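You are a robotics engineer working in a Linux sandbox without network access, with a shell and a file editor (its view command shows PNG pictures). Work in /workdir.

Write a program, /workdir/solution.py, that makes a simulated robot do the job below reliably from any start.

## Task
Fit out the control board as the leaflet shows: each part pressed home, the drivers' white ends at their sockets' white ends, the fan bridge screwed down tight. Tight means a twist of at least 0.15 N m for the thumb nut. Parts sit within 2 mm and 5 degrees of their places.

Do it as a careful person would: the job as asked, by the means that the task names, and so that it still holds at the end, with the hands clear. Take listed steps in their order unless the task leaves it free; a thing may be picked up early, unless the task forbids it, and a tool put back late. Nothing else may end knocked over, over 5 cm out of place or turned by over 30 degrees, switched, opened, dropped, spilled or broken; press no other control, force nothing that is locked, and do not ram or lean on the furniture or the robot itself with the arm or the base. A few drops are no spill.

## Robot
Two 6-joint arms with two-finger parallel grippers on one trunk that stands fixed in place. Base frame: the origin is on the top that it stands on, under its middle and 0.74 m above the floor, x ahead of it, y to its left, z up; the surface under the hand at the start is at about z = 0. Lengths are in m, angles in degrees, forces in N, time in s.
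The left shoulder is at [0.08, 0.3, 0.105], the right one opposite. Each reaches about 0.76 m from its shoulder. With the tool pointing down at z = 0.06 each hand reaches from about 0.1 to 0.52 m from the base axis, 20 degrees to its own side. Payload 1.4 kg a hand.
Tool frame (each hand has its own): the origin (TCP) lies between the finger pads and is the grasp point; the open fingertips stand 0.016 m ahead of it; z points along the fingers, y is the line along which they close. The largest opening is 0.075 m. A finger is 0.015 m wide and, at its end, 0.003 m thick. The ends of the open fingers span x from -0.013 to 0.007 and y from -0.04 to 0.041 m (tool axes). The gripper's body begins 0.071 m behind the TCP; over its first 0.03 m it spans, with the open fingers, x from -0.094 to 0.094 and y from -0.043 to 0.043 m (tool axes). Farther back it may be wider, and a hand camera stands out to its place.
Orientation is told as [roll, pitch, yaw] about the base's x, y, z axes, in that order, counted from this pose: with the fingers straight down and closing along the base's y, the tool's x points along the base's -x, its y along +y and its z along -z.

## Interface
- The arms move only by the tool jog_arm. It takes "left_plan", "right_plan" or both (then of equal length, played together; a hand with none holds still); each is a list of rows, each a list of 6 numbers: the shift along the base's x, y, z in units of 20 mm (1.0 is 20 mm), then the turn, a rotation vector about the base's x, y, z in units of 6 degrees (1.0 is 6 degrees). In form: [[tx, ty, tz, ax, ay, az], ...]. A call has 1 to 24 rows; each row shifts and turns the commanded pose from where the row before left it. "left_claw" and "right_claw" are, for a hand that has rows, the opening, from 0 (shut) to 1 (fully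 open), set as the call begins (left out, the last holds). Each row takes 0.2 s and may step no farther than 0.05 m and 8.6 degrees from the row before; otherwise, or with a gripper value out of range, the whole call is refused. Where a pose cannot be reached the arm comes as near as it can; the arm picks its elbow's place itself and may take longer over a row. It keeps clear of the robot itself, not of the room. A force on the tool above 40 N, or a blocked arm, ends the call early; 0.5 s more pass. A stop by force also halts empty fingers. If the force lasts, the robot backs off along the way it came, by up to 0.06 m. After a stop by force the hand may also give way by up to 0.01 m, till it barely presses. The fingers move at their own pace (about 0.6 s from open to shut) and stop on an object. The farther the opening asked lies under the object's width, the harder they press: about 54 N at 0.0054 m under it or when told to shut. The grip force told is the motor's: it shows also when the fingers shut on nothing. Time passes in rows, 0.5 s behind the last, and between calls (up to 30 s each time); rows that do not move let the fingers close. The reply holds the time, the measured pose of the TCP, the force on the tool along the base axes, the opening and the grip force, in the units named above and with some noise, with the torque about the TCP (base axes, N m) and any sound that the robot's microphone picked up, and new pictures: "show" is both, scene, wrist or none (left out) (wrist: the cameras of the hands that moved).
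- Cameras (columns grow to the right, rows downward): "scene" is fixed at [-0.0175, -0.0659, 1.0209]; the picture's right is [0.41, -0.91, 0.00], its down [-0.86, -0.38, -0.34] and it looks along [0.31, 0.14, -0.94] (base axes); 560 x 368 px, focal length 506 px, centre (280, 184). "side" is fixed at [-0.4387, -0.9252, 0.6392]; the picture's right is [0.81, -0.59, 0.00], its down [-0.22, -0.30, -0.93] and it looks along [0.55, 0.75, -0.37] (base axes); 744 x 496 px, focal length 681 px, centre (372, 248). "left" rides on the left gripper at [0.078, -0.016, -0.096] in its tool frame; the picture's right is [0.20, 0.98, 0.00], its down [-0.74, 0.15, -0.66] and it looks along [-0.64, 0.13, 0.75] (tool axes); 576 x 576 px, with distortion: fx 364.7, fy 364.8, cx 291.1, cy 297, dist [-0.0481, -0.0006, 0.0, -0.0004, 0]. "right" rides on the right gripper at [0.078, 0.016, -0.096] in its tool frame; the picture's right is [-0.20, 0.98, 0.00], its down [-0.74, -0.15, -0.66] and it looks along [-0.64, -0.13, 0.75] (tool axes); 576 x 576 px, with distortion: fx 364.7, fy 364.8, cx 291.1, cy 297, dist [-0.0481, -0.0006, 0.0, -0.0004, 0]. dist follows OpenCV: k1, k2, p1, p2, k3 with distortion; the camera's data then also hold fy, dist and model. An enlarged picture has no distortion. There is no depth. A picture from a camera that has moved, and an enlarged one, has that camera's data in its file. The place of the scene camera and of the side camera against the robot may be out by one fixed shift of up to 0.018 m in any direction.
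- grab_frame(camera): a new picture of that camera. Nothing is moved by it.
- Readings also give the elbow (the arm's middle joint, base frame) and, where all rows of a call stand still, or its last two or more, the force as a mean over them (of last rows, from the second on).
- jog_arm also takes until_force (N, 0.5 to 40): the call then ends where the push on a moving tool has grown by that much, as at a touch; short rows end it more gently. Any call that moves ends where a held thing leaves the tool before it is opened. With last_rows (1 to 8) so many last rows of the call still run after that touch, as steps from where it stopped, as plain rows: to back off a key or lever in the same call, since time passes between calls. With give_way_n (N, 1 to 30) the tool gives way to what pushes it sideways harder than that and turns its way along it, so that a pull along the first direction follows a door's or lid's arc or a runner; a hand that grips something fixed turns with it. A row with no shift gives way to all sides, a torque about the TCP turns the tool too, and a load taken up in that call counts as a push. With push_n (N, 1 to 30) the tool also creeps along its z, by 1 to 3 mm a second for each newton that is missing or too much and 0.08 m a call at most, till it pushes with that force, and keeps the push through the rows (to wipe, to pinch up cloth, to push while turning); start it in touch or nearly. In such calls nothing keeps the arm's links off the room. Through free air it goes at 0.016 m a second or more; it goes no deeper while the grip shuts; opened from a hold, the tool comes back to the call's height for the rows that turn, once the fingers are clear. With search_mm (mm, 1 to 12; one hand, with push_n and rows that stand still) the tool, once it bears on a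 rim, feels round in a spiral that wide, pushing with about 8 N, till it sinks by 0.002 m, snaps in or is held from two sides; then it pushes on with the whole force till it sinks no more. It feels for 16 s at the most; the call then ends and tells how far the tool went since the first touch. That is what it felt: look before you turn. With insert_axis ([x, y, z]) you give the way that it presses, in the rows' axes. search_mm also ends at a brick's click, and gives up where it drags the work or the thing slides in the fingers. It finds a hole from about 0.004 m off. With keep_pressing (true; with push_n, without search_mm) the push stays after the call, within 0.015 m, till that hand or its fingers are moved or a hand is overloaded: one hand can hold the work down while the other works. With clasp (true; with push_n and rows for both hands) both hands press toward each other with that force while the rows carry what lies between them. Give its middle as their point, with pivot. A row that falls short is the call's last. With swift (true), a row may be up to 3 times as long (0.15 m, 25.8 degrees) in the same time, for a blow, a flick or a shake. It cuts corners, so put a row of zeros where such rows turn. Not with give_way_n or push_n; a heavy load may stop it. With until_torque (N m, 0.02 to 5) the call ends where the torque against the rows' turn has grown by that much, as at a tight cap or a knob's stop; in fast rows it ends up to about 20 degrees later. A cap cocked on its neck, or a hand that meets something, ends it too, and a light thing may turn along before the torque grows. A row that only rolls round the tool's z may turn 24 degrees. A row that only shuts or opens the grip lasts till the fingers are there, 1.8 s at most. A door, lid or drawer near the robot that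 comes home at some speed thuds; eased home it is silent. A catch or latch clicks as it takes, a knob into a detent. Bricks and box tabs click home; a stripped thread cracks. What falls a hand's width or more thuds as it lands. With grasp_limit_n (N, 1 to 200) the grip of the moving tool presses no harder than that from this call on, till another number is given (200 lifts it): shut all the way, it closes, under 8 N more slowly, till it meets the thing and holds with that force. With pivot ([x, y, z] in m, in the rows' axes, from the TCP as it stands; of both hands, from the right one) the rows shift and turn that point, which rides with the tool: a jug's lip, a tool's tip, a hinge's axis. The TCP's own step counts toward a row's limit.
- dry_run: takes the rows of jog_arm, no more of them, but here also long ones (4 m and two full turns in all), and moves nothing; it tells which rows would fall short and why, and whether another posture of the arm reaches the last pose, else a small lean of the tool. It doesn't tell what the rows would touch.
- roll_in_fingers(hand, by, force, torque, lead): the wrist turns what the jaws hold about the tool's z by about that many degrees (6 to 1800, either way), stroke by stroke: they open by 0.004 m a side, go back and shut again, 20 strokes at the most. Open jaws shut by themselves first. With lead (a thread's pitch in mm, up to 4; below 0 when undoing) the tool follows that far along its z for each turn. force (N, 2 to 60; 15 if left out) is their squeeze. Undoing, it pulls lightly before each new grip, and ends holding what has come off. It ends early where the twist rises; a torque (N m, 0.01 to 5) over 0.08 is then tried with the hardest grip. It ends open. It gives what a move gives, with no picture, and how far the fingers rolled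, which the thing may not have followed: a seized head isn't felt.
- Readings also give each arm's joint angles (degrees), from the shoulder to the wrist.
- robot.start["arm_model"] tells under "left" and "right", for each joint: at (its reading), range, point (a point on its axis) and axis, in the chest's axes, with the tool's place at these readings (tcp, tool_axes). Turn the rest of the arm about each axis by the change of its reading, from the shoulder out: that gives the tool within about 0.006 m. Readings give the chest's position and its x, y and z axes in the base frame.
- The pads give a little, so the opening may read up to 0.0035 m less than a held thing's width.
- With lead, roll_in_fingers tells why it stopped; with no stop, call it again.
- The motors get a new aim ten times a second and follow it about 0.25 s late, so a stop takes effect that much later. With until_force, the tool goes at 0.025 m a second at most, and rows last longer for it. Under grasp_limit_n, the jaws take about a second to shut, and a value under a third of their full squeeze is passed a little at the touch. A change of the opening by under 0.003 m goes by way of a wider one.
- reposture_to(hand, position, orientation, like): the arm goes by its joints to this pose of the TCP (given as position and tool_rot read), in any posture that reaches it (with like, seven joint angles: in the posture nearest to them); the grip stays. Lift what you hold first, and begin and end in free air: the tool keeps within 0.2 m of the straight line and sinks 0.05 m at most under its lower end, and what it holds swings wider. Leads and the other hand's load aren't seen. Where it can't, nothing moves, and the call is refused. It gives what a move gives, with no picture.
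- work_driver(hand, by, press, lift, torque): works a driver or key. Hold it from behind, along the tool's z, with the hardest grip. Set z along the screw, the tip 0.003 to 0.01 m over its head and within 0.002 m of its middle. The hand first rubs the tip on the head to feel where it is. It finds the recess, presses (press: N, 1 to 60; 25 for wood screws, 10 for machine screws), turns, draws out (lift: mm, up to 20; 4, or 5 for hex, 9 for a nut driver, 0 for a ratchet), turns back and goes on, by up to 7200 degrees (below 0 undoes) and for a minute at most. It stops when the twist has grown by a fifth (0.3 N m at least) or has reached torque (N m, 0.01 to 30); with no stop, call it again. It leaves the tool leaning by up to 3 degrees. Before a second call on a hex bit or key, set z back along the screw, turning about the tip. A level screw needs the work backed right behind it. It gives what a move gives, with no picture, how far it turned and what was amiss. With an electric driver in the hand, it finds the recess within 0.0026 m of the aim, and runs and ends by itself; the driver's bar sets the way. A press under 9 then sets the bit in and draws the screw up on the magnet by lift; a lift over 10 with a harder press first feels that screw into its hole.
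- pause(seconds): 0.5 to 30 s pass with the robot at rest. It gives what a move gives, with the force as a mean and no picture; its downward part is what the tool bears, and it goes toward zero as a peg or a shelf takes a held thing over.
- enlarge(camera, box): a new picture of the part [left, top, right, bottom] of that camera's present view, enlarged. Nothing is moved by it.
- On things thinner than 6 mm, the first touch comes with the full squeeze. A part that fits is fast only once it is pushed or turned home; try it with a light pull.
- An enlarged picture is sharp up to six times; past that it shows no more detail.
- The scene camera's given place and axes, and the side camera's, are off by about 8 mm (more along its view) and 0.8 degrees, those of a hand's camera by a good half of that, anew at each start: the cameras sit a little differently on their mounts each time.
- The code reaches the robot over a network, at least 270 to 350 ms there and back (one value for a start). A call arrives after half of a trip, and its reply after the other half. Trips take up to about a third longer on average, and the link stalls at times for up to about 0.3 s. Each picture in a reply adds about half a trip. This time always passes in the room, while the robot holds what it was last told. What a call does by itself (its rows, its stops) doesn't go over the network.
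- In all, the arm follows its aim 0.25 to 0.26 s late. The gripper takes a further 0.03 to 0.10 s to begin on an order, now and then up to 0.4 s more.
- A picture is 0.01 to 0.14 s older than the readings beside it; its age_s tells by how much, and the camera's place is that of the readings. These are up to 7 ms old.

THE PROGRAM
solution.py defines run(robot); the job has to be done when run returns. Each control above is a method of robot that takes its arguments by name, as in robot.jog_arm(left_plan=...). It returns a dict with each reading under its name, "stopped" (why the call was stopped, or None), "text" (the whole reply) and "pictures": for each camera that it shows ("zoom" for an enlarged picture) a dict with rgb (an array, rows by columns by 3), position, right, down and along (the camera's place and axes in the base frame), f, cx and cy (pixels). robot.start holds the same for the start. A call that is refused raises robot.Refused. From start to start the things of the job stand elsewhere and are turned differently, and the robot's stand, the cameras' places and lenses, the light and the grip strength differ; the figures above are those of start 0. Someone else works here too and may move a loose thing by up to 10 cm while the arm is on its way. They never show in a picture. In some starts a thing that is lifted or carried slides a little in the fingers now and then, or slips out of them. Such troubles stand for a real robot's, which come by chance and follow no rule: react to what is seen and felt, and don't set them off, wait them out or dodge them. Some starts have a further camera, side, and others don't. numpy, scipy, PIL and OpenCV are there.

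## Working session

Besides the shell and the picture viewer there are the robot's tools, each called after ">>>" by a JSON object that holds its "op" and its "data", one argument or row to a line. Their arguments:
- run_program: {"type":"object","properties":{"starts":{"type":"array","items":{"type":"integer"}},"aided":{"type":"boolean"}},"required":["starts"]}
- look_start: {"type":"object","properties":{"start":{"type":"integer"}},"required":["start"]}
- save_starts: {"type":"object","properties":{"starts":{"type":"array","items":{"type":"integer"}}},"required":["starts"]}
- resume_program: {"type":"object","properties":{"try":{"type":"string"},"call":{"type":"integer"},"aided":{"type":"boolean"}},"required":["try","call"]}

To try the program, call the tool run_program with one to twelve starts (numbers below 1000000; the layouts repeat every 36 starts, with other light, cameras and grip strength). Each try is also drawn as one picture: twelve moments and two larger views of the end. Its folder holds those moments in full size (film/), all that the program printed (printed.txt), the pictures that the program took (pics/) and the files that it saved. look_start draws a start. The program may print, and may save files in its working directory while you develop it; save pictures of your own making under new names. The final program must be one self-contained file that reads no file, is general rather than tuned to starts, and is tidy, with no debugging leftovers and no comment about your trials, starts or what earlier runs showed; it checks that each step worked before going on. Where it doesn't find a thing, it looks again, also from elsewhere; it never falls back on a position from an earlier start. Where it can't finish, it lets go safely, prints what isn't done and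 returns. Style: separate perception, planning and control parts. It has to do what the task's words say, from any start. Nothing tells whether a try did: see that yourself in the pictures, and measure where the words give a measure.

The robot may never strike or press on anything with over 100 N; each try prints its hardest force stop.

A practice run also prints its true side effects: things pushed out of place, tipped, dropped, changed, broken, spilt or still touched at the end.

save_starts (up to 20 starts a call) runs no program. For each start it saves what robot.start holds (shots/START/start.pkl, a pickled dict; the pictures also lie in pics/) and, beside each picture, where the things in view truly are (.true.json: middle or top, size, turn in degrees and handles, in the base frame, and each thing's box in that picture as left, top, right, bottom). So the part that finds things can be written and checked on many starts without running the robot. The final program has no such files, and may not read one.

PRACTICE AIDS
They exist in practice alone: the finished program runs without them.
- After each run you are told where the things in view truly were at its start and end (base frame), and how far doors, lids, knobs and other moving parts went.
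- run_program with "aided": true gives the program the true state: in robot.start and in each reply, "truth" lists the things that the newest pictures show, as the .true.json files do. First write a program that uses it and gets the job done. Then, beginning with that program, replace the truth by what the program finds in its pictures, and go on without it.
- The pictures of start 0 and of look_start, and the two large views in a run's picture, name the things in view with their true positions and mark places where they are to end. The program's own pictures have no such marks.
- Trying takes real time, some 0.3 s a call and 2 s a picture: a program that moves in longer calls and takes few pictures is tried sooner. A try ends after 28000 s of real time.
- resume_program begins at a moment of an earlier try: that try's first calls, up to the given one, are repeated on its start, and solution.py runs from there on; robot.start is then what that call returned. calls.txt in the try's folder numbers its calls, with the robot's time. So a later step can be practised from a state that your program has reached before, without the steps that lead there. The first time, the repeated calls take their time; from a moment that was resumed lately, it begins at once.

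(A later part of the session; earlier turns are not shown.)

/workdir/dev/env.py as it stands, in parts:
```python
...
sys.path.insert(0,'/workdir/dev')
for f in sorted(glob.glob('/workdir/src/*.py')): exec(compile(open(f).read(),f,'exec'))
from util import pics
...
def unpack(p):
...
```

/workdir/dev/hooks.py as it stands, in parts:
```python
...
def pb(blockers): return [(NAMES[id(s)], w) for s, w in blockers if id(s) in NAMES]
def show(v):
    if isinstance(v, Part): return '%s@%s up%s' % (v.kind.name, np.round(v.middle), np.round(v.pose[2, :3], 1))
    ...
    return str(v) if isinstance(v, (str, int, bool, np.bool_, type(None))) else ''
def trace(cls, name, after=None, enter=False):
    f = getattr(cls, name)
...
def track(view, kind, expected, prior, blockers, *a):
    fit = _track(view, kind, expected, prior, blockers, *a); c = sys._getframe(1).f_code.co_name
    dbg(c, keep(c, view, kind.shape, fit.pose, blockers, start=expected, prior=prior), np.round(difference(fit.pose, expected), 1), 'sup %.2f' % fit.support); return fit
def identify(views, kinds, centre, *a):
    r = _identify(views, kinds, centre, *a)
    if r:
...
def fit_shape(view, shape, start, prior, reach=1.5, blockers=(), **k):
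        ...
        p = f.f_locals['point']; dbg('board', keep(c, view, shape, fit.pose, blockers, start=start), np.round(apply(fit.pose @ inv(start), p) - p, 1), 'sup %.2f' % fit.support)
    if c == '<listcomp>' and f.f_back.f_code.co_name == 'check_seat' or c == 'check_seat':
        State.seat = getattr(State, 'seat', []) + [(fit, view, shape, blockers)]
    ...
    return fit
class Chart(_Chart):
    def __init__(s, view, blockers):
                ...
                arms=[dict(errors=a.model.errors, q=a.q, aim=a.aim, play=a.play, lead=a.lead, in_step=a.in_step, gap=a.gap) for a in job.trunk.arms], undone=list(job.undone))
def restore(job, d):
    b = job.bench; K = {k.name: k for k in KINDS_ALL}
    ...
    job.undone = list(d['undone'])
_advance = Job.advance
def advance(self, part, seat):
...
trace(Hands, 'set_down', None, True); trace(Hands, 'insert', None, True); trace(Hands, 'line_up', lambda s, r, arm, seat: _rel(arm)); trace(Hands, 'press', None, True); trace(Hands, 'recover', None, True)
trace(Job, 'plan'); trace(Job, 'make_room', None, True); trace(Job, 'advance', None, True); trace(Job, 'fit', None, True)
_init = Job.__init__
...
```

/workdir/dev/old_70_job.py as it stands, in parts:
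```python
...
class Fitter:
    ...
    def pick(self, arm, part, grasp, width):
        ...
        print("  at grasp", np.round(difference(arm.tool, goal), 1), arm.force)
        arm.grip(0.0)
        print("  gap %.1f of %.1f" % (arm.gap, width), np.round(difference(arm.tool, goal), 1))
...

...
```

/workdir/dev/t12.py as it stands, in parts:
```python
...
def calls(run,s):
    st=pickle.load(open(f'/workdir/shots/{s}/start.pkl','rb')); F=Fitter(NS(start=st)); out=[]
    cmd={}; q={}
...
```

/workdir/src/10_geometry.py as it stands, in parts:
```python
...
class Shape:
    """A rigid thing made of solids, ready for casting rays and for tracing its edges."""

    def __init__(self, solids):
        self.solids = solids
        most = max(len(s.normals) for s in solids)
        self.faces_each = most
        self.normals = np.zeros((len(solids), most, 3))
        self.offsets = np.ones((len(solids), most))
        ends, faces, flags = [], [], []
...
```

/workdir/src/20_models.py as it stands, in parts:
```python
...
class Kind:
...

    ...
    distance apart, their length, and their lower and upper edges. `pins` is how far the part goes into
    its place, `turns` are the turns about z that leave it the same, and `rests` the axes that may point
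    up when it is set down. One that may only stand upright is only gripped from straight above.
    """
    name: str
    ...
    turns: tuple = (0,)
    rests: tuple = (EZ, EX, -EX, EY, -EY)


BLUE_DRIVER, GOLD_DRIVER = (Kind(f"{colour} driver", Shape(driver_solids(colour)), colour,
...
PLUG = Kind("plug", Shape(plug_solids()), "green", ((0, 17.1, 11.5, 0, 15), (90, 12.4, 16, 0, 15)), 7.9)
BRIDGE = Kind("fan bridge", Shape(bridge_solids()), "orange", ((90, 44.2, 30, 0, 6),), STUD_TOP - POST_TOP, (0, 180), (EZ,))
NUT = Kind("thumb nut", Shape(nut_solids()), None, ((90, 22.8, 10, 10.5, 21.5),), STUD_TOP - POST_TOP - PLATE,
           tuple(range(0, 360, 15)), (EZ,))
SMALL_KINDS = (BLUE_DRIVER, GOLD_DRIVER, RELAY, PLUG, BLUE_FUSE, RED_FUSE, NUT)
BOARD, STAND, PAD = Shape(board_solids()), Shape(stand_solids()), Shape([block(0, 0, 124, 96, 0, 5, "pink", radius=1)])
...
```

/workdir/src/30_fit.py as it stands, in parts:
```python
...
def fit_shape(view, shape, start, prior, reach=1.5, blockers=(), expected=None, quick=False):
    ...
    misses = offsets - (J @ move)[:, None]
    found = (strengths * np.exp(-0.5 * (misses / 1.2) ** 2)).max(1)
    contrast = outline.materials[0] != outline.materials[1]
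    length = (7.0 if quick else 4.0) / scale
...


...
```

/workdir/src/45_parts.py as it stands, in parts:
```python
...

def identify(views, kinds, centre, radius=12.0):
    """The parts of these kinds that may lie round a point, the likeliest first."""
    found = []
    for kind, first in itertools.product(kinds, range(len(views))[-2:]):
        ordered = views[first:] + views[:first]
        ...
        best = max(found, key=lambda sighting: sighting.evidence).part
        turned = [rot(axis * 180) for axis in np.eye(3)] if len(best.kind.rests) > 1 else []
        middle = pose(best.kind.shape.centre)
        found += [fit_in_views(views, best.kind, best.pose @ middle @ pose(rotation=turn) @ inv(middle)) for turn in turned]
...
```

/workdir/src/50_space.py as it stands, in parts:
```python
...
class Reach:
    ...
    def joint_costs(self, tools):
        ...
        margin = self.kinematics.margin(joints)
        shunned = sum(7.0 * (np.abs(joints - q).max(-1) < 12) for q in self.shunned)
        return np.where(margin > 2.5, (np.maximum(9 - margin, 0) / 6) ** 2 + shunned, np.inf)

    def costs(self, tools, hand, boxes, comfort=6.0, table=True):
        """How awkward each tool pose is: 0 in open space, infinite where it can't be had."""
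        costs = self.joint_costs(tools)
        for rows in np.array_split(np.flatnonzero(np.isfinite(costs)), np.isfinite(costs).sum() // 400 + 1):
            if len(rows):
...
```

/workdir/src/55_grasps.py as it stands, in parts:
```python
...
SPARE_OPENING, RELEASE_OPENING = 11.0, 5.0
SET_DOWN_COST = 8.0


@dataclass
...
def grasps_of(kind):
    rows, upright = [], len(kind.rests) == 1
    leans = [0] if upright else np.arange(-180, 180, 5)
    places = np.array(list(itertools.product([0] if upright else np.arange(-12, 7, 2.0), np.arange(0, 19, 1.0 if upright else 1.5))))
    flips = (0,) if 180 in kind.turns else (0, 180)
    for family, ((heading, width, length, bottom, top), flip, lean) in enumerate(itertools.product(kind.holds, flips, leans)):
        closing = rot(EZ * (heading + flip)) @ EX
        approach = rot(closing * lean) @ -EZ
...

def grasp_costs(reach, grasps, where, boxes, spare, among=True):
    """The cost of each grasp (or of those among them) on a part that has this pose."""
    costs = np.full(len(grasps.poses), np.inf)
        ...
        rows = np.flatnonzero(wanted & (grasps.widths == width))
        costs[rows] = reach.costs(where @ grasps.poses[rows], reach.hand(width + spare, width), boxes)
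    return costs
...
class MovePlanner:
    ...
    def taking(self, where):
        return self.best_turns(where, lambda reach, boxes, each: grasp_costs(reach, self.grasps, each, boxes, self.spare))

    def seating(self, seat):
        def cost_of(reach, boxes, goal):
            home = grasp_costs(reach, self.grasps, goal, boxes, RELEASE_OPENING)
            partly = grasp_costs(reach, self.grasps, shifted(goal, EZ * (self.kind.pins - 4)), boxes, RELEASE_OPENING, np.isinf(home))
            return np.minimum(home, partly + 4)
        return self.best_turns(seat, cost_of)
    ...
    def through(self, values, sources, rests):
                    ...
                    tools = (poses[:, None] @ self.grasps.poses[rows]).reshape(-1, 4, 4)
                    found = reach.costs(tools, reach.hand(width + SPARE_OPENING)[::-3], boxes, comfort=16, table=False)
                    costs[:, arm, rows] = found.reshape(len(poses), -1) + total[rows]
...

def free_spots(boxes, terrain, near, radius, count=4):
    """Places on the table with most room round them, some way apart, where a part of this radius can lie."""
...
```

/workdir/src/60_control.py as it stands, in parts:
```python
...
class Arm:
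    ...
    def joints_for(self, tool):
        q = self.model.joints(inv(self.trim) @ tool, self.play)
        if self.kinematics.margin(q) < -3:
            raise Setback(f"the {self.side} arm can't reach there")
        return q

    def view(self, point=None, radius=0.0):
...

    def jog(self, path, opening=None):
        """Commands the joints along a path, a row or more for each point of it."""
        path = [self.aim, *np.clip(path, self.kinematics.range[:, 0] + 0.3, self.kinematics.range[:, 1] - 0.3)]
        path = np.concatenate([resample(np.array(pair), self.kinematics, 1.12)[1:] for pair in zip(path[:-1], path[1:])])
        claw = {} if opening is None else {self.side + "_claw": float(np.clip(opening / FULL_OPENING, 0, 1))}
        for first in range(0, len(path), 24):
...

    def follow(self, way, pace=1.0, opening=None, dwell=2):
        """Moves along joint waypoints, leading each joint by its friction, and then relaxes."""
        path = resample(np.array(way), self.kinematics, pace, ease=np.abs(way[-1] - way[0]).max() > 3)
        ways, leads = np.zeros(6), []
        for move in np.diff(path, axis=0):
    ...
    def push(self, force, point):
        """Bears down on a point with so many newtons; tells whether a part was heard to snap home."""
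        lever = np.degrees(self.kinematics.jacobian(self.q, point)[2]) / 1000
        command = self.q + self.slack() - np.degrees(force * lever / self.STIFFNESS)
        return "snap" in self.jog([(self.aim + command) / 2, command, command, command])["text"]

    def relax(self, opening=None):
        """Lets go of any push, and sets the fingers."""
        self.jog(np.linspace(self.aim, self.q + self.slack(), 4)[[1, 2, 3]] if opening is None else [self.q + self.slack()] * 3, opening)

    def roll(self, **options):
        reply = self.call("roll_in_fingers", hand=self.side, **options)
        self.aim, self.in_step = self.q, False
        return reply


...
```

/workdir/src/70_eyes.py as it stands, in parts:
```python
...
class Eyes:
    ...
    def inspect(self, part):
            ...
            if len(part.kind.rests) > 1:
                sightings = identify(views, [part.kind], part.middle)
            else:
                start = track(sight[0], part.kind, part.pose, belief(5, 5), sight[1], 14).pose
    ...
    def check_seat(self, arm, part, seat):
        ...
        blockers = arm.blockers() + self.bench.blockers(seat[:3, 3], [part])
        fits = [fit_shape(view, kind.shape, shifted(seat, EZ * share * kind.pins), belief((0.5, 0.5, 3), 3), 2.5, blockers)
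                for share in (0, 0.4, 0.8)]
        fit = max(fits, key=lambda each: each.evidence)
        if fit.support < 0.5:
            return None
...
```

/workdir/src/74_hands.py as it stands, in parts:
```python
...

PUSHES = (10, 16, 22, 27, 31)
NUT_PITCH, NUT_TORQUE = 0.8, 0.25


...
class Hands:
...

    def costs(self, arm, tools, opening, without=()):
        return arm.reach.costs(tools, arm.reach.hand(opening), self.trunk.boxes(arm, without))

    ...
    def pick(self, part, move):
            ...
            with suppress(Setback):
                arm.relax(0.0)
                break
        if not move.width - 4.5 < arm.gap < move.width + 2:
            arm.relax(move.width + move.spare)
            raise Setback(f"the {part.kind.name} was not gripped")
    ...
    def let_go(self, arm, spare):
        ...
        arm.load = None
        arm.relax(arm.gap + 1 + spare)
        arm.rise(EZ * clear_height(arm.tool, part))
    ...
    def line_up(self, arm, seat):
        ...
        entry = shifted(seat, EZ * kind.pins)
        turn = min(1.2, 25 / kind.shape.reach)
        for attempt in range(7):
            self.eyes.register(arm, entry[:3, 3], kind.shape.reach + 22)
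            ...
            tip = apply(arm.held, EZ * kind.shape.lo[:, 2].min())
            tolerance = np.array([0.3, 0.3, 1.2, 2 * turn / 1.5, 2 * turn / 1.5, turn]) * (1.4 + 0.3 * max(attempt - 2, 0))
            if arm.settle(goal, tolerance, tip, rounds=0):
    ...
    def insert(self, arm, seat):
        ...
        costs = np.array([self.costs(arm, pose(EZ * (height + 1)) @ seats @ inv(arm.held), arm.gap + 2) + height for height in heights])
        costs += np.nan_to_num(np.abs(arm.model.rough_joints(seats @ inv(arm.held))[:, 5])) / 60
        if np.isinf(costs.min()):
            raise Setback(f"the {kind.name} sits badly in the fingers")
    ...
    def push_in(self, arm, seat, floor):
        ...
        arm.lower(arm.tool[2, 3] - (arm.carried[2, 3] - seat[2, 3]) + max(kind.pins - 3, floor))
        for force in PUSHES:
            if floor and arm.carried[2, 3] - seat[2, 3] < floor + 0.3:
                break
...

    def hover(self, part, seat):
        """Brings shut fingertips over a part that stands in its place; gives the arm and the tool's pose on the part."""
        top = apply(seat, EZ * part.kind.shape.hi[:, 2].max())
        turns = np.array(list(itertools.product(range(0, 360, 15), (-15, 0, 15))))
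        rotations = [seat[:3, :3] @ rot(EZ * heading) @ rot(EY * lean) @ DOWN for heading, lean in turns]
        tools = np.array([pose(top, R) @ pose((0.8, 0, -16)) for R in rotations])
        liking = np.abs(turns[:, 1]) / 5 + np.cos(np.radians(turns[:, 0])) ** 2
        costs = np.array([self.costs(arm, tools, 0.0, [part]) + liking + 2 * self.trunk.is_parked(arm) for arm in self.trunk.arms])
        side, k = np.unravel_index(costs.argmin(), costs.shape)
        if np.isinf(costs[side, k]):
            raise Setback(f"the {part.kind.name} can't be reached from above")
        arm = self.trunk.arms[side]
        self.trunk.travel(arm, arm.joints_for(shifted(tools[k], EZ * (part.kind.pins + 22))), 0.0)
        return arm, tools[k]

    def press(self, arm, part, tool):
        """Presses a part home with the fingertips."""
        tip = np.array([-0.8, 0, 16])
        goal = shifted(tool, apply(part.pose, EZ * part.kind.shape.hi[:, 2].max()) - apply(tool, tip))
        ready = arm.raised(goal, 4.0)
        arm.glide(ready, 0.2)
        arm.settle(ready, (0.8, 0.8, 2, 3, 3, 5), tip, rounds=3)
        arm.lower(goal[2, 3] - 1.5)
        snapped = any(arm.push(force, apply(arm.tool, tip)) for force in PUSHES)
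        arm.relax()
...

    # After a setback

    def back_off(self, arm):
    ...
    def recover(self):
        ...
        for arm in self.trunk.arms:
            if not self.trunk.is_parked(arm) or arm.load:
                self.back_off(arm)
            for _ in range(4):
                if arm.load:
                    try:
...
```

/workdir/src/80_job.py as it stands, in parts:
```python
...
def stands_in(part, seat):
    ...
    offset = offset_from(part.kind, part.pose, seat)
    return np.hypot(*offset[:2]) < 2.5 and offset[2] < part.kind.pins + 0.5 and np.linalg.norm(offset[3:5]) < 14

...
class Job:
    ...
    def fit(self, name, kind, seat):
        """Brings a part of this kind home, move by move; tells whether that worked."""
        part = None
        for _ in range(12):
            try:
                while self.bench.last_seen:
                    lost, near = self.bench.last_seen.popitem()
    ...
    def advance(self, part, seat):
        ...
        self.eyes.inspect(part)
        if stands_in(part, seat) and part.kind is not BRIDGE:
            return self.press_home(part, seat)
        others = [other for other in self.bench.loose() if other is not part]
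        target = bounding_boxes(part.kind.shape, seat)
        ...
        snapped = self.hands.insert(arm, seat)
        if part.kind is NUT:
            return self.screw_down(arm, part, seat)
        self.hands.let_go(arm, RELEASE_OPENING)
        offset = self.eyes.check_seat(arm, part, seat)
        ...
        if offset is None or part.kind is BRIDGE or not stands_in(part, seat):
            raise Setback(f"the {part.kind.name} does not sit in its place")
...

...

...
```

View /workdir/tmp/a.png

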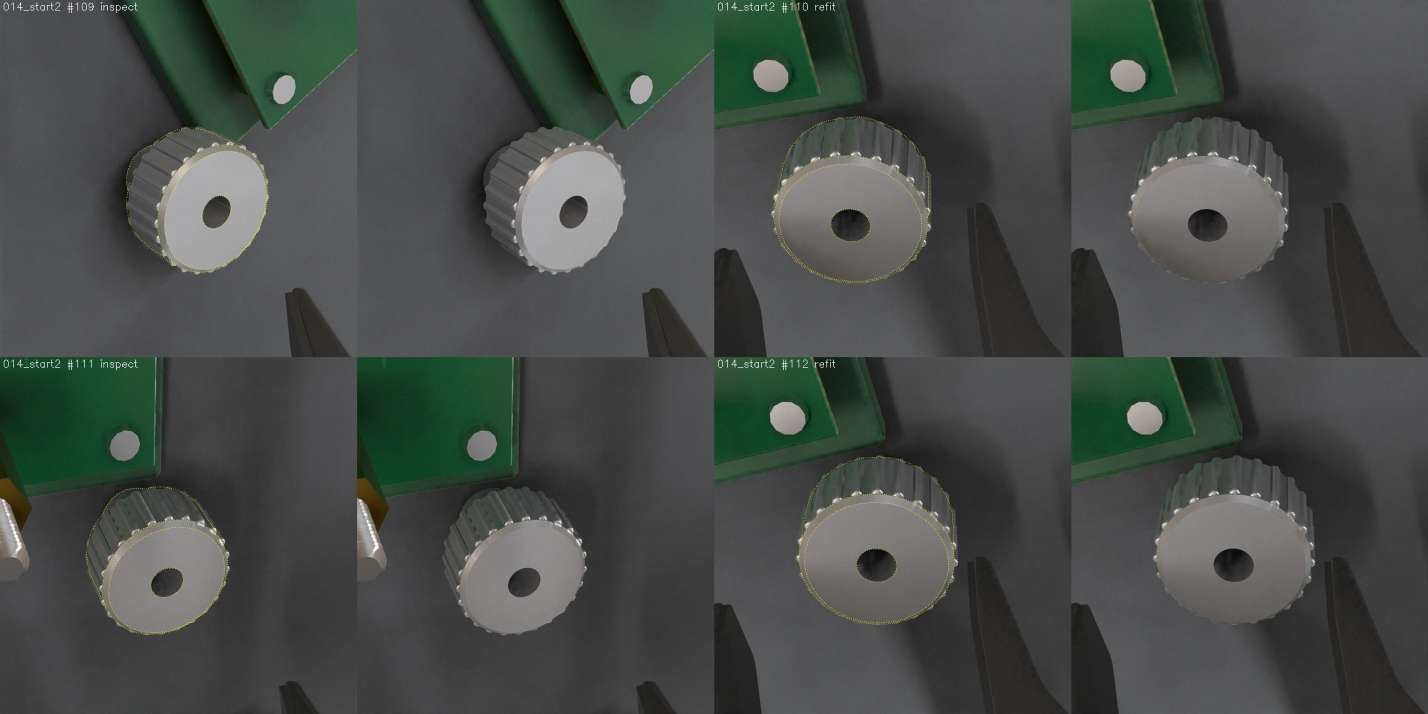

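```bash
cd /workdir; git add -A src dev >/dev/null 2>&1; git commit -qm "before reach/press/screw" 2>&1 | tail -1
python3 - <<'E'
import re
def sub(f, a, b, n=1):
    p='/workdir/src/'+f; s=open(p).read(); assert s.count(a)>=1, (f,a); assert n==0 or s.count(a)==n,(f,a,s.count(a)); open(p,'w').write(s.replace(a,b))

# shapes: crispness
sub('10_geometry.py','''    """A rigid thing made of solids, ready for casting rays and for tracing its edges."""

    def __init__(self, solids):
        self.solids = solids
''','''    """A rigid thing made of solids, ready for casting rays and for tracing its edges.

    A `crispness` under 1 stands for edges that are ragged or faint even in a good picture.
    """

    def __init__(self, solids, crispness=1.0):
        self.solids, self.crispness = solids, crispness
''')
sub('30_fit.py','''    found = (strengths * np.exp(-0.5 * (misses / 1.2) ** 2)).max(1)
''','''    found = np.minimum((strengths * np.exp(-0.5 * (misses / 1.2) ** 2)).max(1) / shape.crispness, 1.1)
''')
sub('20_models.py','''    its place, `turns` are the turns about z that leave it the same, and `rests` the axes that may point
    up when it is set down. One that may only stand upright is only gripped from straight above.
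''','''    its place, `turns` are the turns about z that leave it the same, `rests` the axes that may point
    up when it is set down, and `leans` the angles from straight above at which it may be gripped.
''')
sub('20_models.py','''    rests: tuple = (EZ, EX, -EX, EY, -EY)
''','''    rests: tuple = (EZ, EX, -EX, EY, -EY)
    leans: range = range(-180, 180, 5)
''')
sub('20_models.py','''((90, 44.2, 30, 0, 6),), STUD_TOP - POST_TOP, (0, 180), (EZ,))
NUT = Kind("thumb nut", Shape(nut_solids()), None, ((90, 22.8, 10, 10.5, 21.5),), STUD_TOP - POST_TOP - PLATE,
           tuple(range(0, 360, 15)), (EZ,))''','''((90, 44.2, 30, 0, 6),), STUD_TOP - POST_TOP,
              (0, 180), (EZ,), range(-30, 31, 5))
NUT = Kind("thumb nut", Shape(nut_solids(), 0.72), None, ((90, 22.8, 4, 10.5, 21.5),), STUD_TOP - POST_TOP - PLATE,
           tuple(range(0, 360, 15)), (EZ,), range(-24, 25, 8))''')

# grasps
sub('55_grasps.py','''    rows, upright = [], len(kind.rests) == 1
    leans = [0] if upright else np.arange(-180, 180, 5)
    places = np.array(list(itertools.product([0] if upright else np.arange(-12, 7, 2.0), np.arange(0, 19, 1.0 if upright else 1.5))))
    flips = (0,) if 180 in kind.turns else (0, 180)
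    for family, ((heading, width, length, bottom, top), flip, lean) in enumerate(itertools.product(kind.holds, flips, leans)):
''','''    rows, flips = [], (0,) if 180 in kind.turns else (0, 180)
    for family, ((heading, width, length, bottom, top), flip, lean) in enumerate(itertools.product(kind.holds, flips, kind.leans)):
        places = np.array(list(itertools.product(np.arange(-12, 7, 2.0), np.arange(0, 19, min(1.5, (top - bottom) / 6)))))
''')
sub('55_grasps.py','''def grasp_costs(reach, grasps, where, boxes, spare, among=True):
    """The cost of each grasp (or of those among them) on a part that has this pose."""''','''def grasp_costs(reach, grasps, where, boxes, spare, lift, among=True):
    """The cost of each grasp (or of those among them) on a part that has this pose and is to be lifted so high."""''')
sub('55_grasps.py','reach.hand(width + spare, width), boxes)','reach.hand(width + spare, width), boxes, lift)')
sub('55_grasps.py','grasp_costs(reach, self.grasps, each, boxes, self.spare))','grasp_costs(reach, self.grasps, each, boxes, self.spare, 12))')
sub('55_grasps.py','''            home = grasp_costs(reach, self.grasps, goal, boxes, RELEASE_OPENING)
            partly = grasp_costs(reach, self.grasps, shifted(goal, EZ * (self.kind.pins - 4)), boxes, RELEASE_OPENING, np.isinf(home))
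''','''            home = grasp_costs(reach, self.grasps, goal, boxes, RELEASE_OPENING, self.kind.pins + 4)
            partly = grasp_costs(reach, self.grasps, shifted(goal, EZ * (self.kind.pins - 4)), boxes, RELEASE_OPENING, 8, np.isinf(home))
''')
sub('55_grasps.py','[::-3], boxes, comfort=16, table=False)','[::-3], boxes, 25, comfort=16, table=False)')
sub('55_grasps.py','''def free_spots(''','''def plan_stroke(reach, seat, boxes):
    """The longest clockwise run of tool poses round a nut that stands on its stud, and its worth."""
    runs = []
    for lean in range(-18, 19, 6):
        grasp = pose(EZ * 16, rot(EY * lean) @ DOWN) @ pose(EZ * -7)
        ring = np.array([seat @ pose(rotation=rot(-EZ * turn)) @ grasp for turn in range(0, 720, STROKE_STEP)])
        blocked = reach.costs(ring, reach.hand(NUT.holds[0][1] + SPARE_OPENING), boxes, NUT.pins) > 1.2
        runs += [(len(run) * STROKE_STEP - 4 * abs(lean), run[1:]) for run in np.split(ring, np.flatnonzero(blocked))]
    return max(runs, key=lambda run: run[0])


def free_spots(''')
sub('55_grasps.py','SET_DOWN_COST = 8.0\n','SET_DOWN_COST = 8.0\nSTROKE_STEP = 6\n')

sub('50_space.py','''    def costs(self, tools, hand, boxes, comfort=6.0, table=True):
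        """How awkward each tool pose is: 0 in open space, infinite where it can't be had."""
        costs = self.joint_costs(tools)
''','''    def costs(self, tools, hand, boxes, lift=0.0, comfort=6.0, table=True):
        """How awkward each tool pose is, with a straight lift from it: 0 in open space, infinite where it can't be had."""
        costs = self.joint_costs(tools) + np.minimum(self.joint_costs(pose(EZ * lift) @ tools), 12)
''')
sub('50_space.py','shunned = sum(7.0 *','shunned = sum(3.5 *')

# control
sub('60_control.py','''        q = self.model.joints(inv(self.trim) @ tool, self.play)
        if self.kinematics.margin(q) < -3:
            raise Setback(f"the {self.side} arm can't reach there")
        return q
''','''        """Joints for a tool pose, leaned as little as it takes to reach it."""
        axis = unit(np.cross(EZ, tool[:3, 3] - self.kinematics.base))
        for lean in sorted(np.arange(-20, 20.5, 1.0), key=abs):
            q = self.model.joints(inv(self.trim) @ pose(tool[:3, 3], rot(axis * lean) @ tool[:3, :3]), self.play)
            margins = np.minimum(q - self.kinematics.range[:, 0], self.kinematics.range[:, 1] - q)
            if np.all(margins > (-3, 0.8, 6, 0.8, -3, -3)):
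                return q
        raise Setback(f"the {self.side} arm can't reach there")
''')
sub('60_control.py','''    def jog(self, path, opening=None):
        """Commands the joints along a path, a row or more for each point of it."""''','''    def jog(self, path, opening=None, squeeze=200):
        """Commands the joints along a path, a row or more for each point of it."""''')
sub('60_control.py','''float(np.clip(opening / FULL_OPENING, 0, 1))}''','''float(np.clip(opening / FULL_OPENING, 0, 1)), "grasp_limit_n": squeeze}''')
sub('60_control.py','''    def follow(self, way, pace=1.0, opening=None, dwell=2):
        """Moves along joint waypoints, leading each joint by its friction, and then relaxes."""
        path = resample(np.array(way), self.kinematics, pace, ease=np.abs(way[-1] - way[0]).max() > 3)
''','''    def bearing(self, force, point):
        """The command's lead on the joints with which a point of the tool bears down with so many newtons."""
        lever = np.degrees(self.kinematics.jacobian(self.q, point)[2]) / 1000
        return -np.degrees(force * lever / self.STIFFNESS)

    def follow(self, way, pace=1.0, opening=None, dwell=2, force=0.0):
        """Moves along joint waypoints, leading each joint by its friction and bearing down with a force."""
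        path = resample(np.array(way), self.kinematics, pace, ease=np.abs(way[-1] - way[0]).max() > 3)
        path += self.bearing(force, self.tool[:3, 3])
''')
sub('60_control.py','''        lever = np.degrees(self.kinematics.jacobian(self.q, point)[2]) / 1000
        command = self.q + self.slack() - np.degrees(force * lever / self.STIFFNESS)
        return "snap"''','''        command = self.q + self.slack() + self.bearing(force, point)
        return "snap"''')
sub('60_control.py','''    def relax(self, opening=None):
        """Lets go of any push, and sets the fingers."""
        self.jog(np.linspace(self.aim, self.q + self.slack(), 4)[[1, 2, 3]] if opening is None else [self.q + self.slack()] * 3, opening)

    def roll(self, **options):
        reply = self.call("roll_in_fingers", hand=self.side, **options)
        self.aim, self.in_step = self.q, False
        return reply
''','''    def relax(self):
        """Lets go of any push."""
        self.jog(np.linspace(self.aim, self.q + self.slack(), 4)[1:])

    def grip(self, opening, squeeze=200):
        self.jog([self.q + self.slack()] * 3, opening, squeeze)

    @property
    def twist(self):
        """The torque in N m with which the wrist strives to turn the tool, less what friction may take."""
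        return self.STIFFNESS[5] * np.radians(abs(self.aim[5] - self.slack()[5] - self.q[5]) - 1.5 * self.FRICTION[5])
''')
sub('74_hands.py','arm.relax(0.0)','arm.grip(0.0)')
sub('74_hands.py','arm.relax(move.width + move.spare)','arm.grip(move.width + move.spare)')
sub('74_hands.py','arm.relax(arm.gap + 1 + spare)','arm.grip(arm.gap + 1 + spare)')
sub('74_hands.py','NUT_PITCH, NUT_TORQUE = 0.8, 0.25','NUT_PITCH, NUT_TWIST, NUT_SQUEEZE = 0.8, 0.2, 20')
sub('74_hands.py','''    def costs(self, arm, tools, opening, without=()):
        return arm.reach.costs(tools, arm.reach.hand(opening), self.trunk.boxes(arm, without))''','''    def costs(self, arm, tools, opening, without=(), lift=0.0):
        return arm.reach.costs(tools, arm.reach.hand(opening), self.trunk.boxes(arm, without), lift)''')
sub('74_hands.py','''        turn = min(1.2, 25 / kind.shape.reach)
''','''        tilt, turn = min(1.6, 70 / kind.shape.reach), 9 if kind is NUT else min(1.2, 25 / kind.shape.reach)
''')
sub('74_hands.py','2 * turn / 1.5, 2 * turn / 1.5, turn]','tilt, tilt, turn]')
sub('74_hands.py','''        costs += np.nan_to_num(np.abs(arm.model.rough_joints(seats @ inv(arm.held))[:, 5])) / 60
''','''        entries = pose(EZ * kind.pins) @ seats @ inv(arm.held)
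        costs += arm.reach.joint_costs(entries) + np.nan_to_num(np.abs(arm.model.rough_joints(entries)[:, 5])) / 60
''')
sub('74_hands.py','''        for force in PUSHES:
            if floor''','''        for force in PUSHES if angle_between(arm.tool[:3, 2], -EZ) < 30 else PUSHES[:2]:
            if floor''')
s=open('/workdir/src/74_hands.py').read()
a=s.index('    def hover(self'); b=s.index('    def press(self')
s=s[:a]+'''    def hover(self, part, seat):
        """Brings the fingertips, a little apart, over a part that stands in its place; gives the arm and the tool's pose on the part."""
        shape = part.kind.shape
        top, opening = apply(seat, EZ * shape.hi[:, 2].max()), 2 * shape.hi[:, 0].max() - 8.5
        turns = np.array(list(itertools.product((-90, 90), range(-16, 17, 4))))
        tools = np.array([pose(top, seat[:3, :3] @ rot(EZ * heading) @ rot(EY * lean) @ DOWN) @ pose(-FINGERTIPS) for heading, lean in turns])
        costs = np.array([self.costs(arm, tools, opening, [part], part.kind.pins + 4) + np.abs(turns[:, 1]) / 2 + self.trunk.is_parked(arm)
                          for arm in self.trunk.arms])
        side, k = np.unravel_index(costs.argmin(), costs.shape)
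        if np.isinf(costs[side, k]):
            raise Setback(f"the {part.kind.name} can't be reached from above")
        arm = self.trunk.arms[side]
        self.trunk.travel(arm, arm.joints_for(shifted(tools[k], EZ * (part.kind.pins + 22))), opening)
        return arm, tools[k]

'''+s[b:]
s=s.replace('''        tip = np.array([-0.8, 0, 16])
''','').replace('apply(tool, tip))','apply(tool, FINGERTIPS))').replace('(0.8, 0.8, 2, 3, 3, 5), tip,','(0.8, 0.8, 2, 1.5, 1.5, 4), FINGERTIPS,').replace('apply(arm.tool, tip)) for force','apply(arm.tool, FINGERTIPS)) for force')
s=s.replace('PUSHES = (10, 16, 22, 27, 31)\n','PUSHES = (10, 16, 22, 27, 31)\nFINGERTIPS = np.array([-0.8, 0, 16])\n')
s=s.replace('''    # After a setback
''','''    def screw_down(self, nut, seat):
        """Turns a nut that stands on its stud, stroke by stroke, till it is down and the fingers slip on it."""
        plans = [plan_stroke(arm.reach, seat, self.trunk.boxes(arm, [nut])) for arm in self.trunk.arms]
        arm, (_, run) = max(zip(self.trunk.arms, plans), key=lambda option: option[1][0] - 30 * self.trunk.is_parked(option[0]))
        if len(run) * STROKE_STEP < 45:
            raise Setback("there is no room to turn the thumb nut")
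        opening, tight = NUT.holds[0][1] + SPARE_OPENING, False
        self.trunk.travel(arm, arm.joints_for(shifted(run[0], EZ * 36)), opening)
        for _ in range(int(1.5 * 360 * NUT.pins / NUT_PITCH / (len(run) * STROKE_STEP))):
            offset = self.eyes.check_seat(arm, nut, seat)
            if offset is None or np.hypot(*offset[:2]) > 2.5:
                raise Setback("the thumb nut is not on its stud")
            if tight and offset[2] < 1.5:
                return arm.rise(EZ * 30)
            tools = pose(EZ * max(offset[2], 0)) @ run
            if arm.tool[2, 3] > tools[0, 2, 3] + 4:
                arm.glide(tools[0], 0.2)
            arm.settle(tools[0], (0.6, 0.6, 1.5, 1.5, 1.5, 5), EZ * 7, rounds=3)
            tight = self.stroke(arm, tools, opening) > NUT_TWIST
        raise Setback("the thumb nut did not get tight")

    def stroke(self, arm, tools, opening):
        """Grips a nut, turns it through these tool poses, lets go and turns back; gives the twist at the end."""
        arm.grip(0.0, NUT_SQUEEZE)
        way = np.array([arm.joints_for(tool) for tool in tools])
        way[:, :5] += arm.q[:5] - way[0, :5]
        arm.follow([arm.q, *way[1:]], force=6)
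        twist = arm.twist
        arm.grip(opening)
        arm.follow([arm.q, *way[-2::-1]])
        return twist

    # After a setback
''')
open('/workdir/src/74_hands.py','w').write(s)

# eyes
sub('70_eyes.py','''        fits = [fit_shape(view, kind.shape, shifted(seat, EZ * share * kind.pins), belief((0.5, 0.5, 3), 3), 2.5, blockers)
                for share in (0, 0.4, 0.8)]
        fit = max(fits, key=lambda each: each.evidence)
''','''        fit = find_in_seat(view, kind, seat, blockers)
''')
sub('70_eyes.py','''                sightings = identify(views, [part.kind], part.middle)
''','''                sightings = identify(views, [part.kind], part.middle, guess=part)
''')
sub('45_parts.py','def identify(views, kinds, centre, radius=12.0):\n    """The parts of these kinds that may lie round a point, the likeliest first."""\n    found = []\n',
 'def identify(views, kinds, centre, radius=12.0, guess=None):\n    """The parts of these kinds that may lie round a point, the likeliest first."""\n    found = [fit_in_views(views, guess.kind, guess.pose)] if guess else []\n')
sub('45_parts.py','''        turned = [rot(axis * 180) for axis in np.eye(3)] if len(best.kind.rests) > 1 else []
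''','''        turned = [rot(axis * turn) for axis in np.eye(3) for turn in (180, -18, 18)] if len(best.kind.rests) > 1 else []
''')
open('/workdir/src/45_parts.py','a').write('''

def find_in_seat(view, kind, seat, blockers):
    """Fits a part that stands in its place, home or not; if it fits badly, it may be cocked."""
    starts = [shifted(seat, EZ * share * kind.pins) for share in (0, 0.4, 0.8)]
    fits = [fit_shape(view, kind.shape, start, belief((0.5, 0.5, 3), 3), 2.5, blockers) for start in starts]
    if max(fit.support for fit in fits) < 0.7:
        for start, axis in itertools.product(starts[1:], (EX, -EX, EY, -EY)):
            cocked = start @ pose(-EZ * kind.pins, rot(axis * min(14, 180 / kind.shape.reach))) @ pose(EZ * kind.pins)
            fits.append(fit_shape(view, kind.shape, cocked, belief((1, 1, 2), 6), 2.5, blockers))
    return max(fits, key=lambda fit: fit.evidence)
''')

# job
sub('80_job.py','np.hypot(*offset[:2]) < 2.5 and offset[2] < part.kind.pins + 0.5 and np.linalg.norm(offset[3:5]) < 14','np.hypot(*offset[:2]) < 3.5 and offset[2] < part.kind.pins + 0.5 and np.linalg.norm(offset[3:5]) < 25')
sub('80_job.py','''        part = None
        for _ in range(12):''','''        part = None
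        for arm in self.trunk.arms:
            arm.reach.shunned.clear()
        for _ in range(12):''')
sub('80_job.py','''        if stands_in(part, seat) and part.kind is not BRIDGE:
            return self.press_home(part, seat)
''','''        if stands_in(part, seat) and part.kind is not BRIDGE and (part.kind is NUT or part.setbacks % 3 < 2):
            return self.finish(part, seat)
''')
sub('80_job.py','''        if part.kind is NUT:
            return self.screw_down(arm, part, seat)
''','')
sub('80_job.py','''            raise Setback(f"the {part.kind.name} does not sit in its place")
        return self.press_home(part, seat)
''','''            raise Setback(f"the {part.kind.name} does not sit in its place")
        return self.finish(part, seat)
''')
sub('80_job.py','''    def press_home(self, part, seat):
''','''    def finish(self, part, seat):
        """Gets a part home that already stands in its place."""
        if part.kind is NUT:
            self.hands.screw_down(part, seat)
            return True
''')
sub('74_hands.py','''            if not self.trunk.is_parked(arm) or arm.load:
                self.back_off(arm)
''','''            if not self.trunk.is_parked(arm) or arm.load:
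                arm.reach.shunned.append(arm.q)
                self.back_off(arm)
''')
E
cat dev/env.py; dev/build.sh
```

```text
bash: line 137: git: command not found
import sys,pickle,time,glob
sys.path.insert(0,'/workdir/dev')
for f in sorted(glob.glob('/workdir/src/*.py')): exec(compile(open(f).read(),f,'exec'))
from util import pics
from types import SimpleNamespace as NS
np.set_printoptions(precision=2,suppress=True,linewidth=170)
def unpack(p):
    return View(dict(rgb=cv2.imdecode(p['png'],1),f=p['f'],cx=p['cx'],cy=p['cy']),p['camera'])
def logof(run):
    f=open(f'/workdir/runs/{run}/log.pkl','rb'); out=[]
    try:
        while True: out.append(pickle.load(f))
    except (EOFError,pickle.UnpicklingError): pass
    return out[0] if len(out)==1 and isinstance(out[0],list) else out
def bgr(view): return np.clip(view.rgb[...,::-1],0,255).astype(np.uint8).copy()
def draw(view,shape,T,im=None,col=(0,255,255),blockers=()):
    im=bgr(view) if im is None else im
    o=Outline(view,shape,T,3,blockers)
    for p in o.pixels: im[int(round(p[1])),int(round(p[0]))]=col
    return im
def tile(ims,c,out,sc=1):
    h=max(i.shape[0] for i in ims); w=max(i.shape[1] for i in ims); r=(len(ims)+c-1)//c
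    m=np.zeros((r*h,c*w,3),np.uint8)
    for k,i in enumerate(ims): m[k//c*h:k//c*h+i.shape[0],k%c*w:k%c*w+i.shape[1]]=i
    cv2.imwrite(out,cv2.resize(m,None,fx=sc,fy=sc,interpolation=cv2.INTER_AREA))
import json
def picfile(f):
    p=json.load(open(f[:-4]+'.json')); p['rgb']=cv2.imread(f)[...,::-1].copy()
    for k in('position','right','down','along'): p[k]=np.array(p[k])
    return p
def scatter(series,xr,yr,size=(300,230),xstep=1,ystep=0.5,title=''):
    im=np.full((size[1],size[0],3),255,np.uint8)
    X=lambda x:int((x-xr[0])/(xr[1]-xr[0])*(size[0]-1)); Y=lambda y:int((yr[1]-y)/(yr[1]-yr[0])*(size[1]-1))
    for x in np.arange(np.ceil(xr[0]/xstep)*xstep,xr[1],xstep): cv2.line(im,(X(x),0),(X(x),size[1]),(210,210,210) if abs(x)>1e-9 else (90,90,90))
    for y in np.arange(np.ceil(yr[0]/ystep)*ystep,yr[1],ystep): cv2.line(im,(0,Y(y)),(size[0],Y(y)),(210,210,210) if abs(y)>1e-9 else (90,90,90))
    for pts,col in series:
        for x,y in pts:
            if np.isfinite(x+y): cv2.circle(im,(X(x),Y(y)),2,col,-1)
    cv2.putText(im,title,(3,12),0,0.45,(0,0,0)); cv2.rectangle(im,(0,0),(size[0]-1,size[1]-1),(0,0,0))
    return im
2475 solution.py
```

```bash
cd /workdir; mkdir -p backup; python3 - <<'E'
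def sub(f, a, b, n=1):
    p='/workdir/'+f; s=open(p).read(); assert s.count(a)==n,(f,a,s.count(a)); open(p,'w').write(s.replace(a,b))
sub('src/74_hands.py','''        arm.follow([arm.q, *way[1:]], force=6)
        twist = arm.twist
        arm.grip(opening)
''','''        try:
            arm.follow([arm.q, *way[1:]], force=6)
            twist = arm.twist
        finally:
            arm.grip(opening)
''')
sub('src/74_hands.py','''        arm.grip(0.0, NUT_SQUEEZE)
        way = np.array([arm.joints_for(tool) for tool in tools])
        way[:, :5] += arm.q[:5] - way[0, :5]
        try:
''','''        way = np.array([arm.joints_for(tool) for tool in tools])
        try:
            arm.grip(0.0, NUT_SQUEEZE)
            way[:, :5] += arm.q[:5] - way[0, :5]
''')
s=open('/workdir/dev/hooks.py').read()
a=s.index("    if c == '<listcomp>'"); b=s.index("    return fit\nclass Chart")
s=s[:a]+s[b:]
s=s.replace("class Chart(_Chart):","""_find_in_seat = find_in_seat
def find_in_seat(view, kind, seat, blockers):
    fit = _find_in_seat(view, kind, seat, blockers); dbg('seat', keep('seat', view, kind.shape, fit.pose, blockers, start=seat), 'sup %.2f' % fit.support); return fit
class Chart(_Chart):""")
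s=s.replace("def identify(views, kinds, centre, *a):\n    r = _identify(views, kinds, centre, *a)","def identify(views, kinds, centre, *a, **kw):\n    r = _identify(views, kinds, centre, *a, **kw)")
s=s.replace("trace(Job, 'plan');","trace(Hands, 'screw_down', None, True); trace(Hands, 'stroke', lambda s, r, arm, *a: 'q %s' % arm.q); trace(Job, 'plan');")
open('/workdir/dev/hooks.py','w').write(s)
E
cat > dev/t30.py <<'E'
exec(open('/workdir/dev/env.py').read())
K={k.name:k.shape for k in [*SMALL_KINDS,BRIDGE]}|{'board':BOARD,'pad':PAD,'stand':STAND}
def shp(n): return K[n] if n in K else gripper_shape(n)
log=logof('014_start0'); L={k['n']:k for t,k in log if t=='fit'}
st=[k for t,k in log if t=='state'][-1]; board=st['fixtures']['board']; seat=board@pose((30,-28,10))
ims=[]
k=L[127]; v=unpack(k['view']); bl=[(shp(n),w) for n,w in k['blockers']]
f=find_in_seat(v,RED_FUSE,seat,bl); print(offset_from(RED_FUSE,f.pose,seat),f.support); ims.append(draw(v,RED_FUSE.shape,f.pose,blockers=bl))
for n in (128,129,130):
    k=L[n]; v=unpack(k['view']); bl=[(shp(n),w) for n,w in k['blockers']]
    t=time.time(); r=identify([(v,bl)],[RED_FUSE],k['centre']); print(offset_from(RED_FUSE,r[0].part.pose,seat),r[0].support,r[0].evidence,lead_of(r),time.time()-t); ims.append(draw(v,RED_FUSE.shape,r[0].part.pose,blockers=bl))
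tile(ims,4,'tmp/a.png',0.62)
for kind in (NUT,BRIDGE,BLUE_FUSE): g=grasps_of(kind); print(kind.name,len(g.poses),g.costs.min())
E
python3 dev/t30.py
```

```text
[-0.74 -1.53  3.73 15.85 -2.02 -0.44] 0.6792487996107184
[ 0.95 -2.39  1.37 16.04 -2.4  -0.6 ] 0.6168111017569362 79.96222686496965 29.742470710294853 0.6306788921356201
[-1.28 -1.87  1.8  16.87 -1.84 -0.21] 0.9436606770040018 90.99832781319996 31.62503387419237 0.5305490493774414
[-1.77 -0.56  4.92 18.03 -0.94  0.62] 0.8311902976794346 67.48189070166666 32.29246531009602 0.4847402572631836
thumb nut 558 1.0459689824431546
fan bridge 1388 0.33506819030556145
blue fuse 13912 0.10564976151241648
```

View /workdir/tmp/a.png

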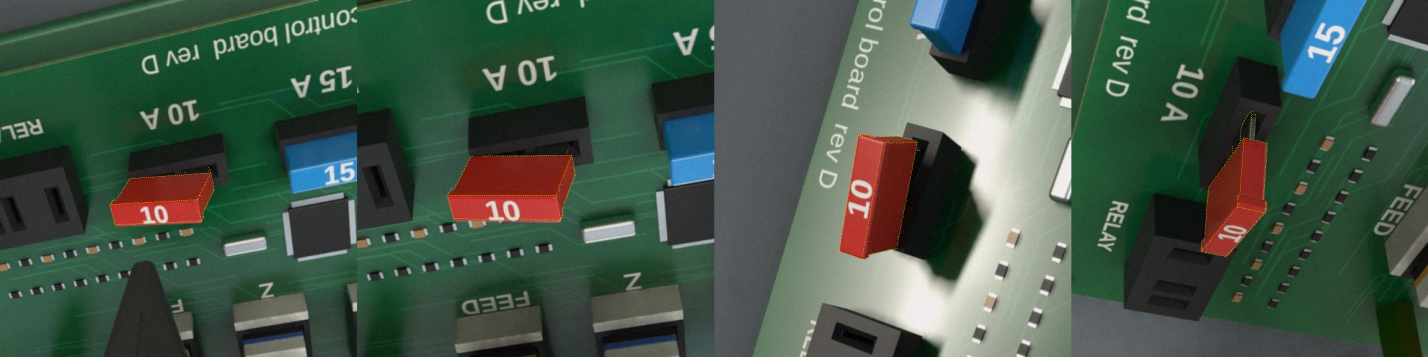

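```bash
cd /workdir; cat > dev/offline.py <<'E'
exec(open('/workdir/dev/env.py').read())
KINDS_ALL=[*SMALL_KINDS,BRIDGE]; SHAPES={k.name:k.shape for k in KINDS_ALL}|{'board':BOARD,'pad':PAD,'stand':STAND}
_h=open('/workdir/dev/hooks.py').read()
exec(_h[_h.index('def restore('):_h.index('_advance =')]); exec(_h[_h.index('def show('):_h.index('def trace(')])
def shp(n): return SHAPES[n] if n in SHAPES else gripper_shape(n)
def job_of(run,which=-1,n=None):
    s=int(run.split('start')[1].split('_')[0]); import os
    f=f'/workdir/shots/{s}/start.pkl'
    st=pickle.load(open(f if os.path.exists(f) else f'/workdir/shots/{s%36}/start.pkl','rb'))
    job=Job(NS(start=st)); states=[k for t,k in logof(run) if t=='state']
    restore(job,states[which] if n is None else [k for k in states if k['n']<=n][-1]); return job
E
cat > dev/t31.py <<'E'
exec(open('/workdir/dev/offline.py').read())
for run in ('014_start1','014_start2','014_start4','014_start0'):
    job=job_of(run,0); print(run,[a.model.errors[3].round(1) for a in job.trunk.arms])
    for name,kind,place in STEPS[3]+STEPS[4]:
        seat=job.bench.board@pose(place); part=job.bench.loose(kind)[0]; t=time.time()
        mv=job.plan(part,lambda p:p.toward(part.pose,seat)); print('  ',name,show(part),show(mv),'%.1f s'%(time.time()-t))
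        part.pose=seat; part.home=True
        if kind is NUT:
            for arm in job.trunk.arms:
                w,r=plan_stroke(arm.reach,seat,job.trunk.boxes(arm,[part])); 
                if len(r): print('      ',arm.side,w,len(r)*6,arm.model.rough_joints(r[0]),arm.model.rough_joints(r[-1]))
E
python3 dev/t31.py
```

```text
014_start1 [np.float64(0.8), np.float64(-3.2)]
   fan bridge fan bridge@[418. 226.   7.] up[-0.  0.  1.] Move(3.8 L w44+11 lean -5>-5 final up[0. 0. 1.] org[ 0.3  0.  17. ]) 0.5 s
   left nut thumb nut@[ 379. -330.   11.] up[0. 0. 1.] Move(1.1 R w23+11 lean -16>-16 final up[0. 0. 1.] org[ 0.4 -0.  24.4]) 5.4 s
       left 246 240 [ 32.68  23.96  87.48  68.46  91.48 113.58] [  44.5    25.35   85.29   69.13   91.32 -108.6 ]
       right 60 126 [ 46.35  51.33  41.68  81.73  73.34 -62.9 ] [ 48.76  51.    42.25  81.12 104.74  57.05]
   right nut thumb nut@[281.  91.  11.] up[-0. -0.  1.] Move(1.0 R w23+11 lean 0>0 final up[0. 0. 1.] org[-4.  0. 25.]) 6.9 s
       left 42 108 [ 53.29  56.26  32.55  79.66 105.41  48.97] [ 51.19  55.9   33.31  79.01  77.23 -52.33]
       right 240 234 [  38.51   24.39   86.74   72.44   89.21 -108.06] [ 26.27  23.79  87.79  72.12  89.32 107.69]
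014_start2 [np.float64(0.3), np.float64(-5.5)]
   fan bridge fan bridge@[417. 268.   7.] up[ 0. -0.  1.] Move(3.9 L w44+11 lean -5>-5 final up[0. 0. 1.] org[ 0.3  0.  17. ]) 0.5 s
   left nut thumb nut@[ 425. -108.   11.] up[-0.  0.  1.] Move(1.2 R w23+11 lean 17>16 final up[0. 0. 1.] org[-2.4  0.  24.4]) 4.2 s
       left 246 240 [ 30.33  24.51  86.6   69.21  88.41 110.54] [  42.24   23.71   87.66   68.9    88.34 -111.55]
       right 6 72 [ 46.45  54.64  38.54  80.05  81.38 -38.  ] [ 47.9   55.2   37.37  81.12 101.11  26.82]
   right nut thumb nut@[ 449. -264.   11.] up[-0.  0.  1.] Move(1.0 R w23+11 lean 1>0 final up[0. 0. 1.] org[ 2.  0. 25.]) 3.6 s
       left 42 108 [ 51.51  54.33  36.07  78.42 102.33  52.39] [ 49.41  54.58  35.63  78.8   74.14 -48.91]
       right 216 234 [  35.95   31.26   78.82   80.09   85.22 -110.21] [ 29.42  30.25  80.58  80.95  96.46 111.43]
014_start4 [np.float64(-0.0), np.float64(-2.3)]
   fan bridge fan bridge@[458. 186.   7.] up[ 0. -0.  1.] Move(4.1 L w44+11 lean -5>-5 final up[0. 0. 1.] org[ 0.3  0.  17. ]) 0.4 s
   left nut thumb nut@[ 169. -179.   11.] up[0. 0. 1.] Move(1.1 L w23+11 lean 7>8 final up[0. 0. 1.] org[-0.2  0.  24.8]) 5.0 s
       left 246 240 [ 31.91  25.58  85.39  69.89  92.02 109.16] [  43.67   24.85   86.29   69.62   91.9  -113.08]
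       right 60 126 [ 47.91  52.24  40.09  81.23  76.83 -65.58] [ 50.3   52.3   39.93  81.45 108.25  54.35]
   right nut thumb nut@[ 456. -327.   11.] up[ 0. -0.  1.] Move(1.0 R w23+11 lean -1>0 final up[0. 0. 1.] org[-4.  0. 25.]) 3.9 s
       left 42 108 [ 52.82  57.17  31.12  81.07 105.9   50.8 ] [ 50.72  57.15  31.21  81.04  77.71 -50.51]
       right 246 240 [  40.39   24.55   86.74   71.3    92.5  -110.42] [ 28.47  22.58  89.69  70.42  92.52 111.66]
014_start0 [np.float64(2.0), np.float64(2.9)]
   fan bridge fan bridge@[444. 129.   7.] up[-0. -0.  1.] Move(3.9 L w44+11 lean -5>-5 final up[0. 0. 1.] org[ 0.3  0.  17. ]) 0.3 s
   left nut thumb nut@[ 115. -168.   11.] up[-0. -0.  1.] Move(1.0 L w23+11 lean 1>0 final up[0. 0. 1.] org[-4.  0. 25.]) 6.1 s
       left 246 240 [ 30.54  23.59  88.71  66.95  88.   113.14] [  42.59   22.89   89.58   66.7    87.88 -108.81]
       right 120 162 [ 50.62  50.55  43.86  80.84  77.38 -76.52] [ 48.97  50.81  43.44  81.67 100.77  77.27]
   right nut thumb nut@[456. -11.  11.] up[-0. -0.  1.] Move(1.0 R w23+11 lean 0>0 final up[0. 0. 1.] org[-4.  0. 25.]) 4.3 s
       left 66 132 [ 51.98  56.06  33.52  81.52 103.97  67.51] [ 49.56  55.92  33.83  81.29  71.68 -58.62]
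       right 246 240 [  40.8    19.15   95.11   64.14   89.06 -110.68] [ 28.08  18.91  95.64  64.    89.18 110.6 ]
```

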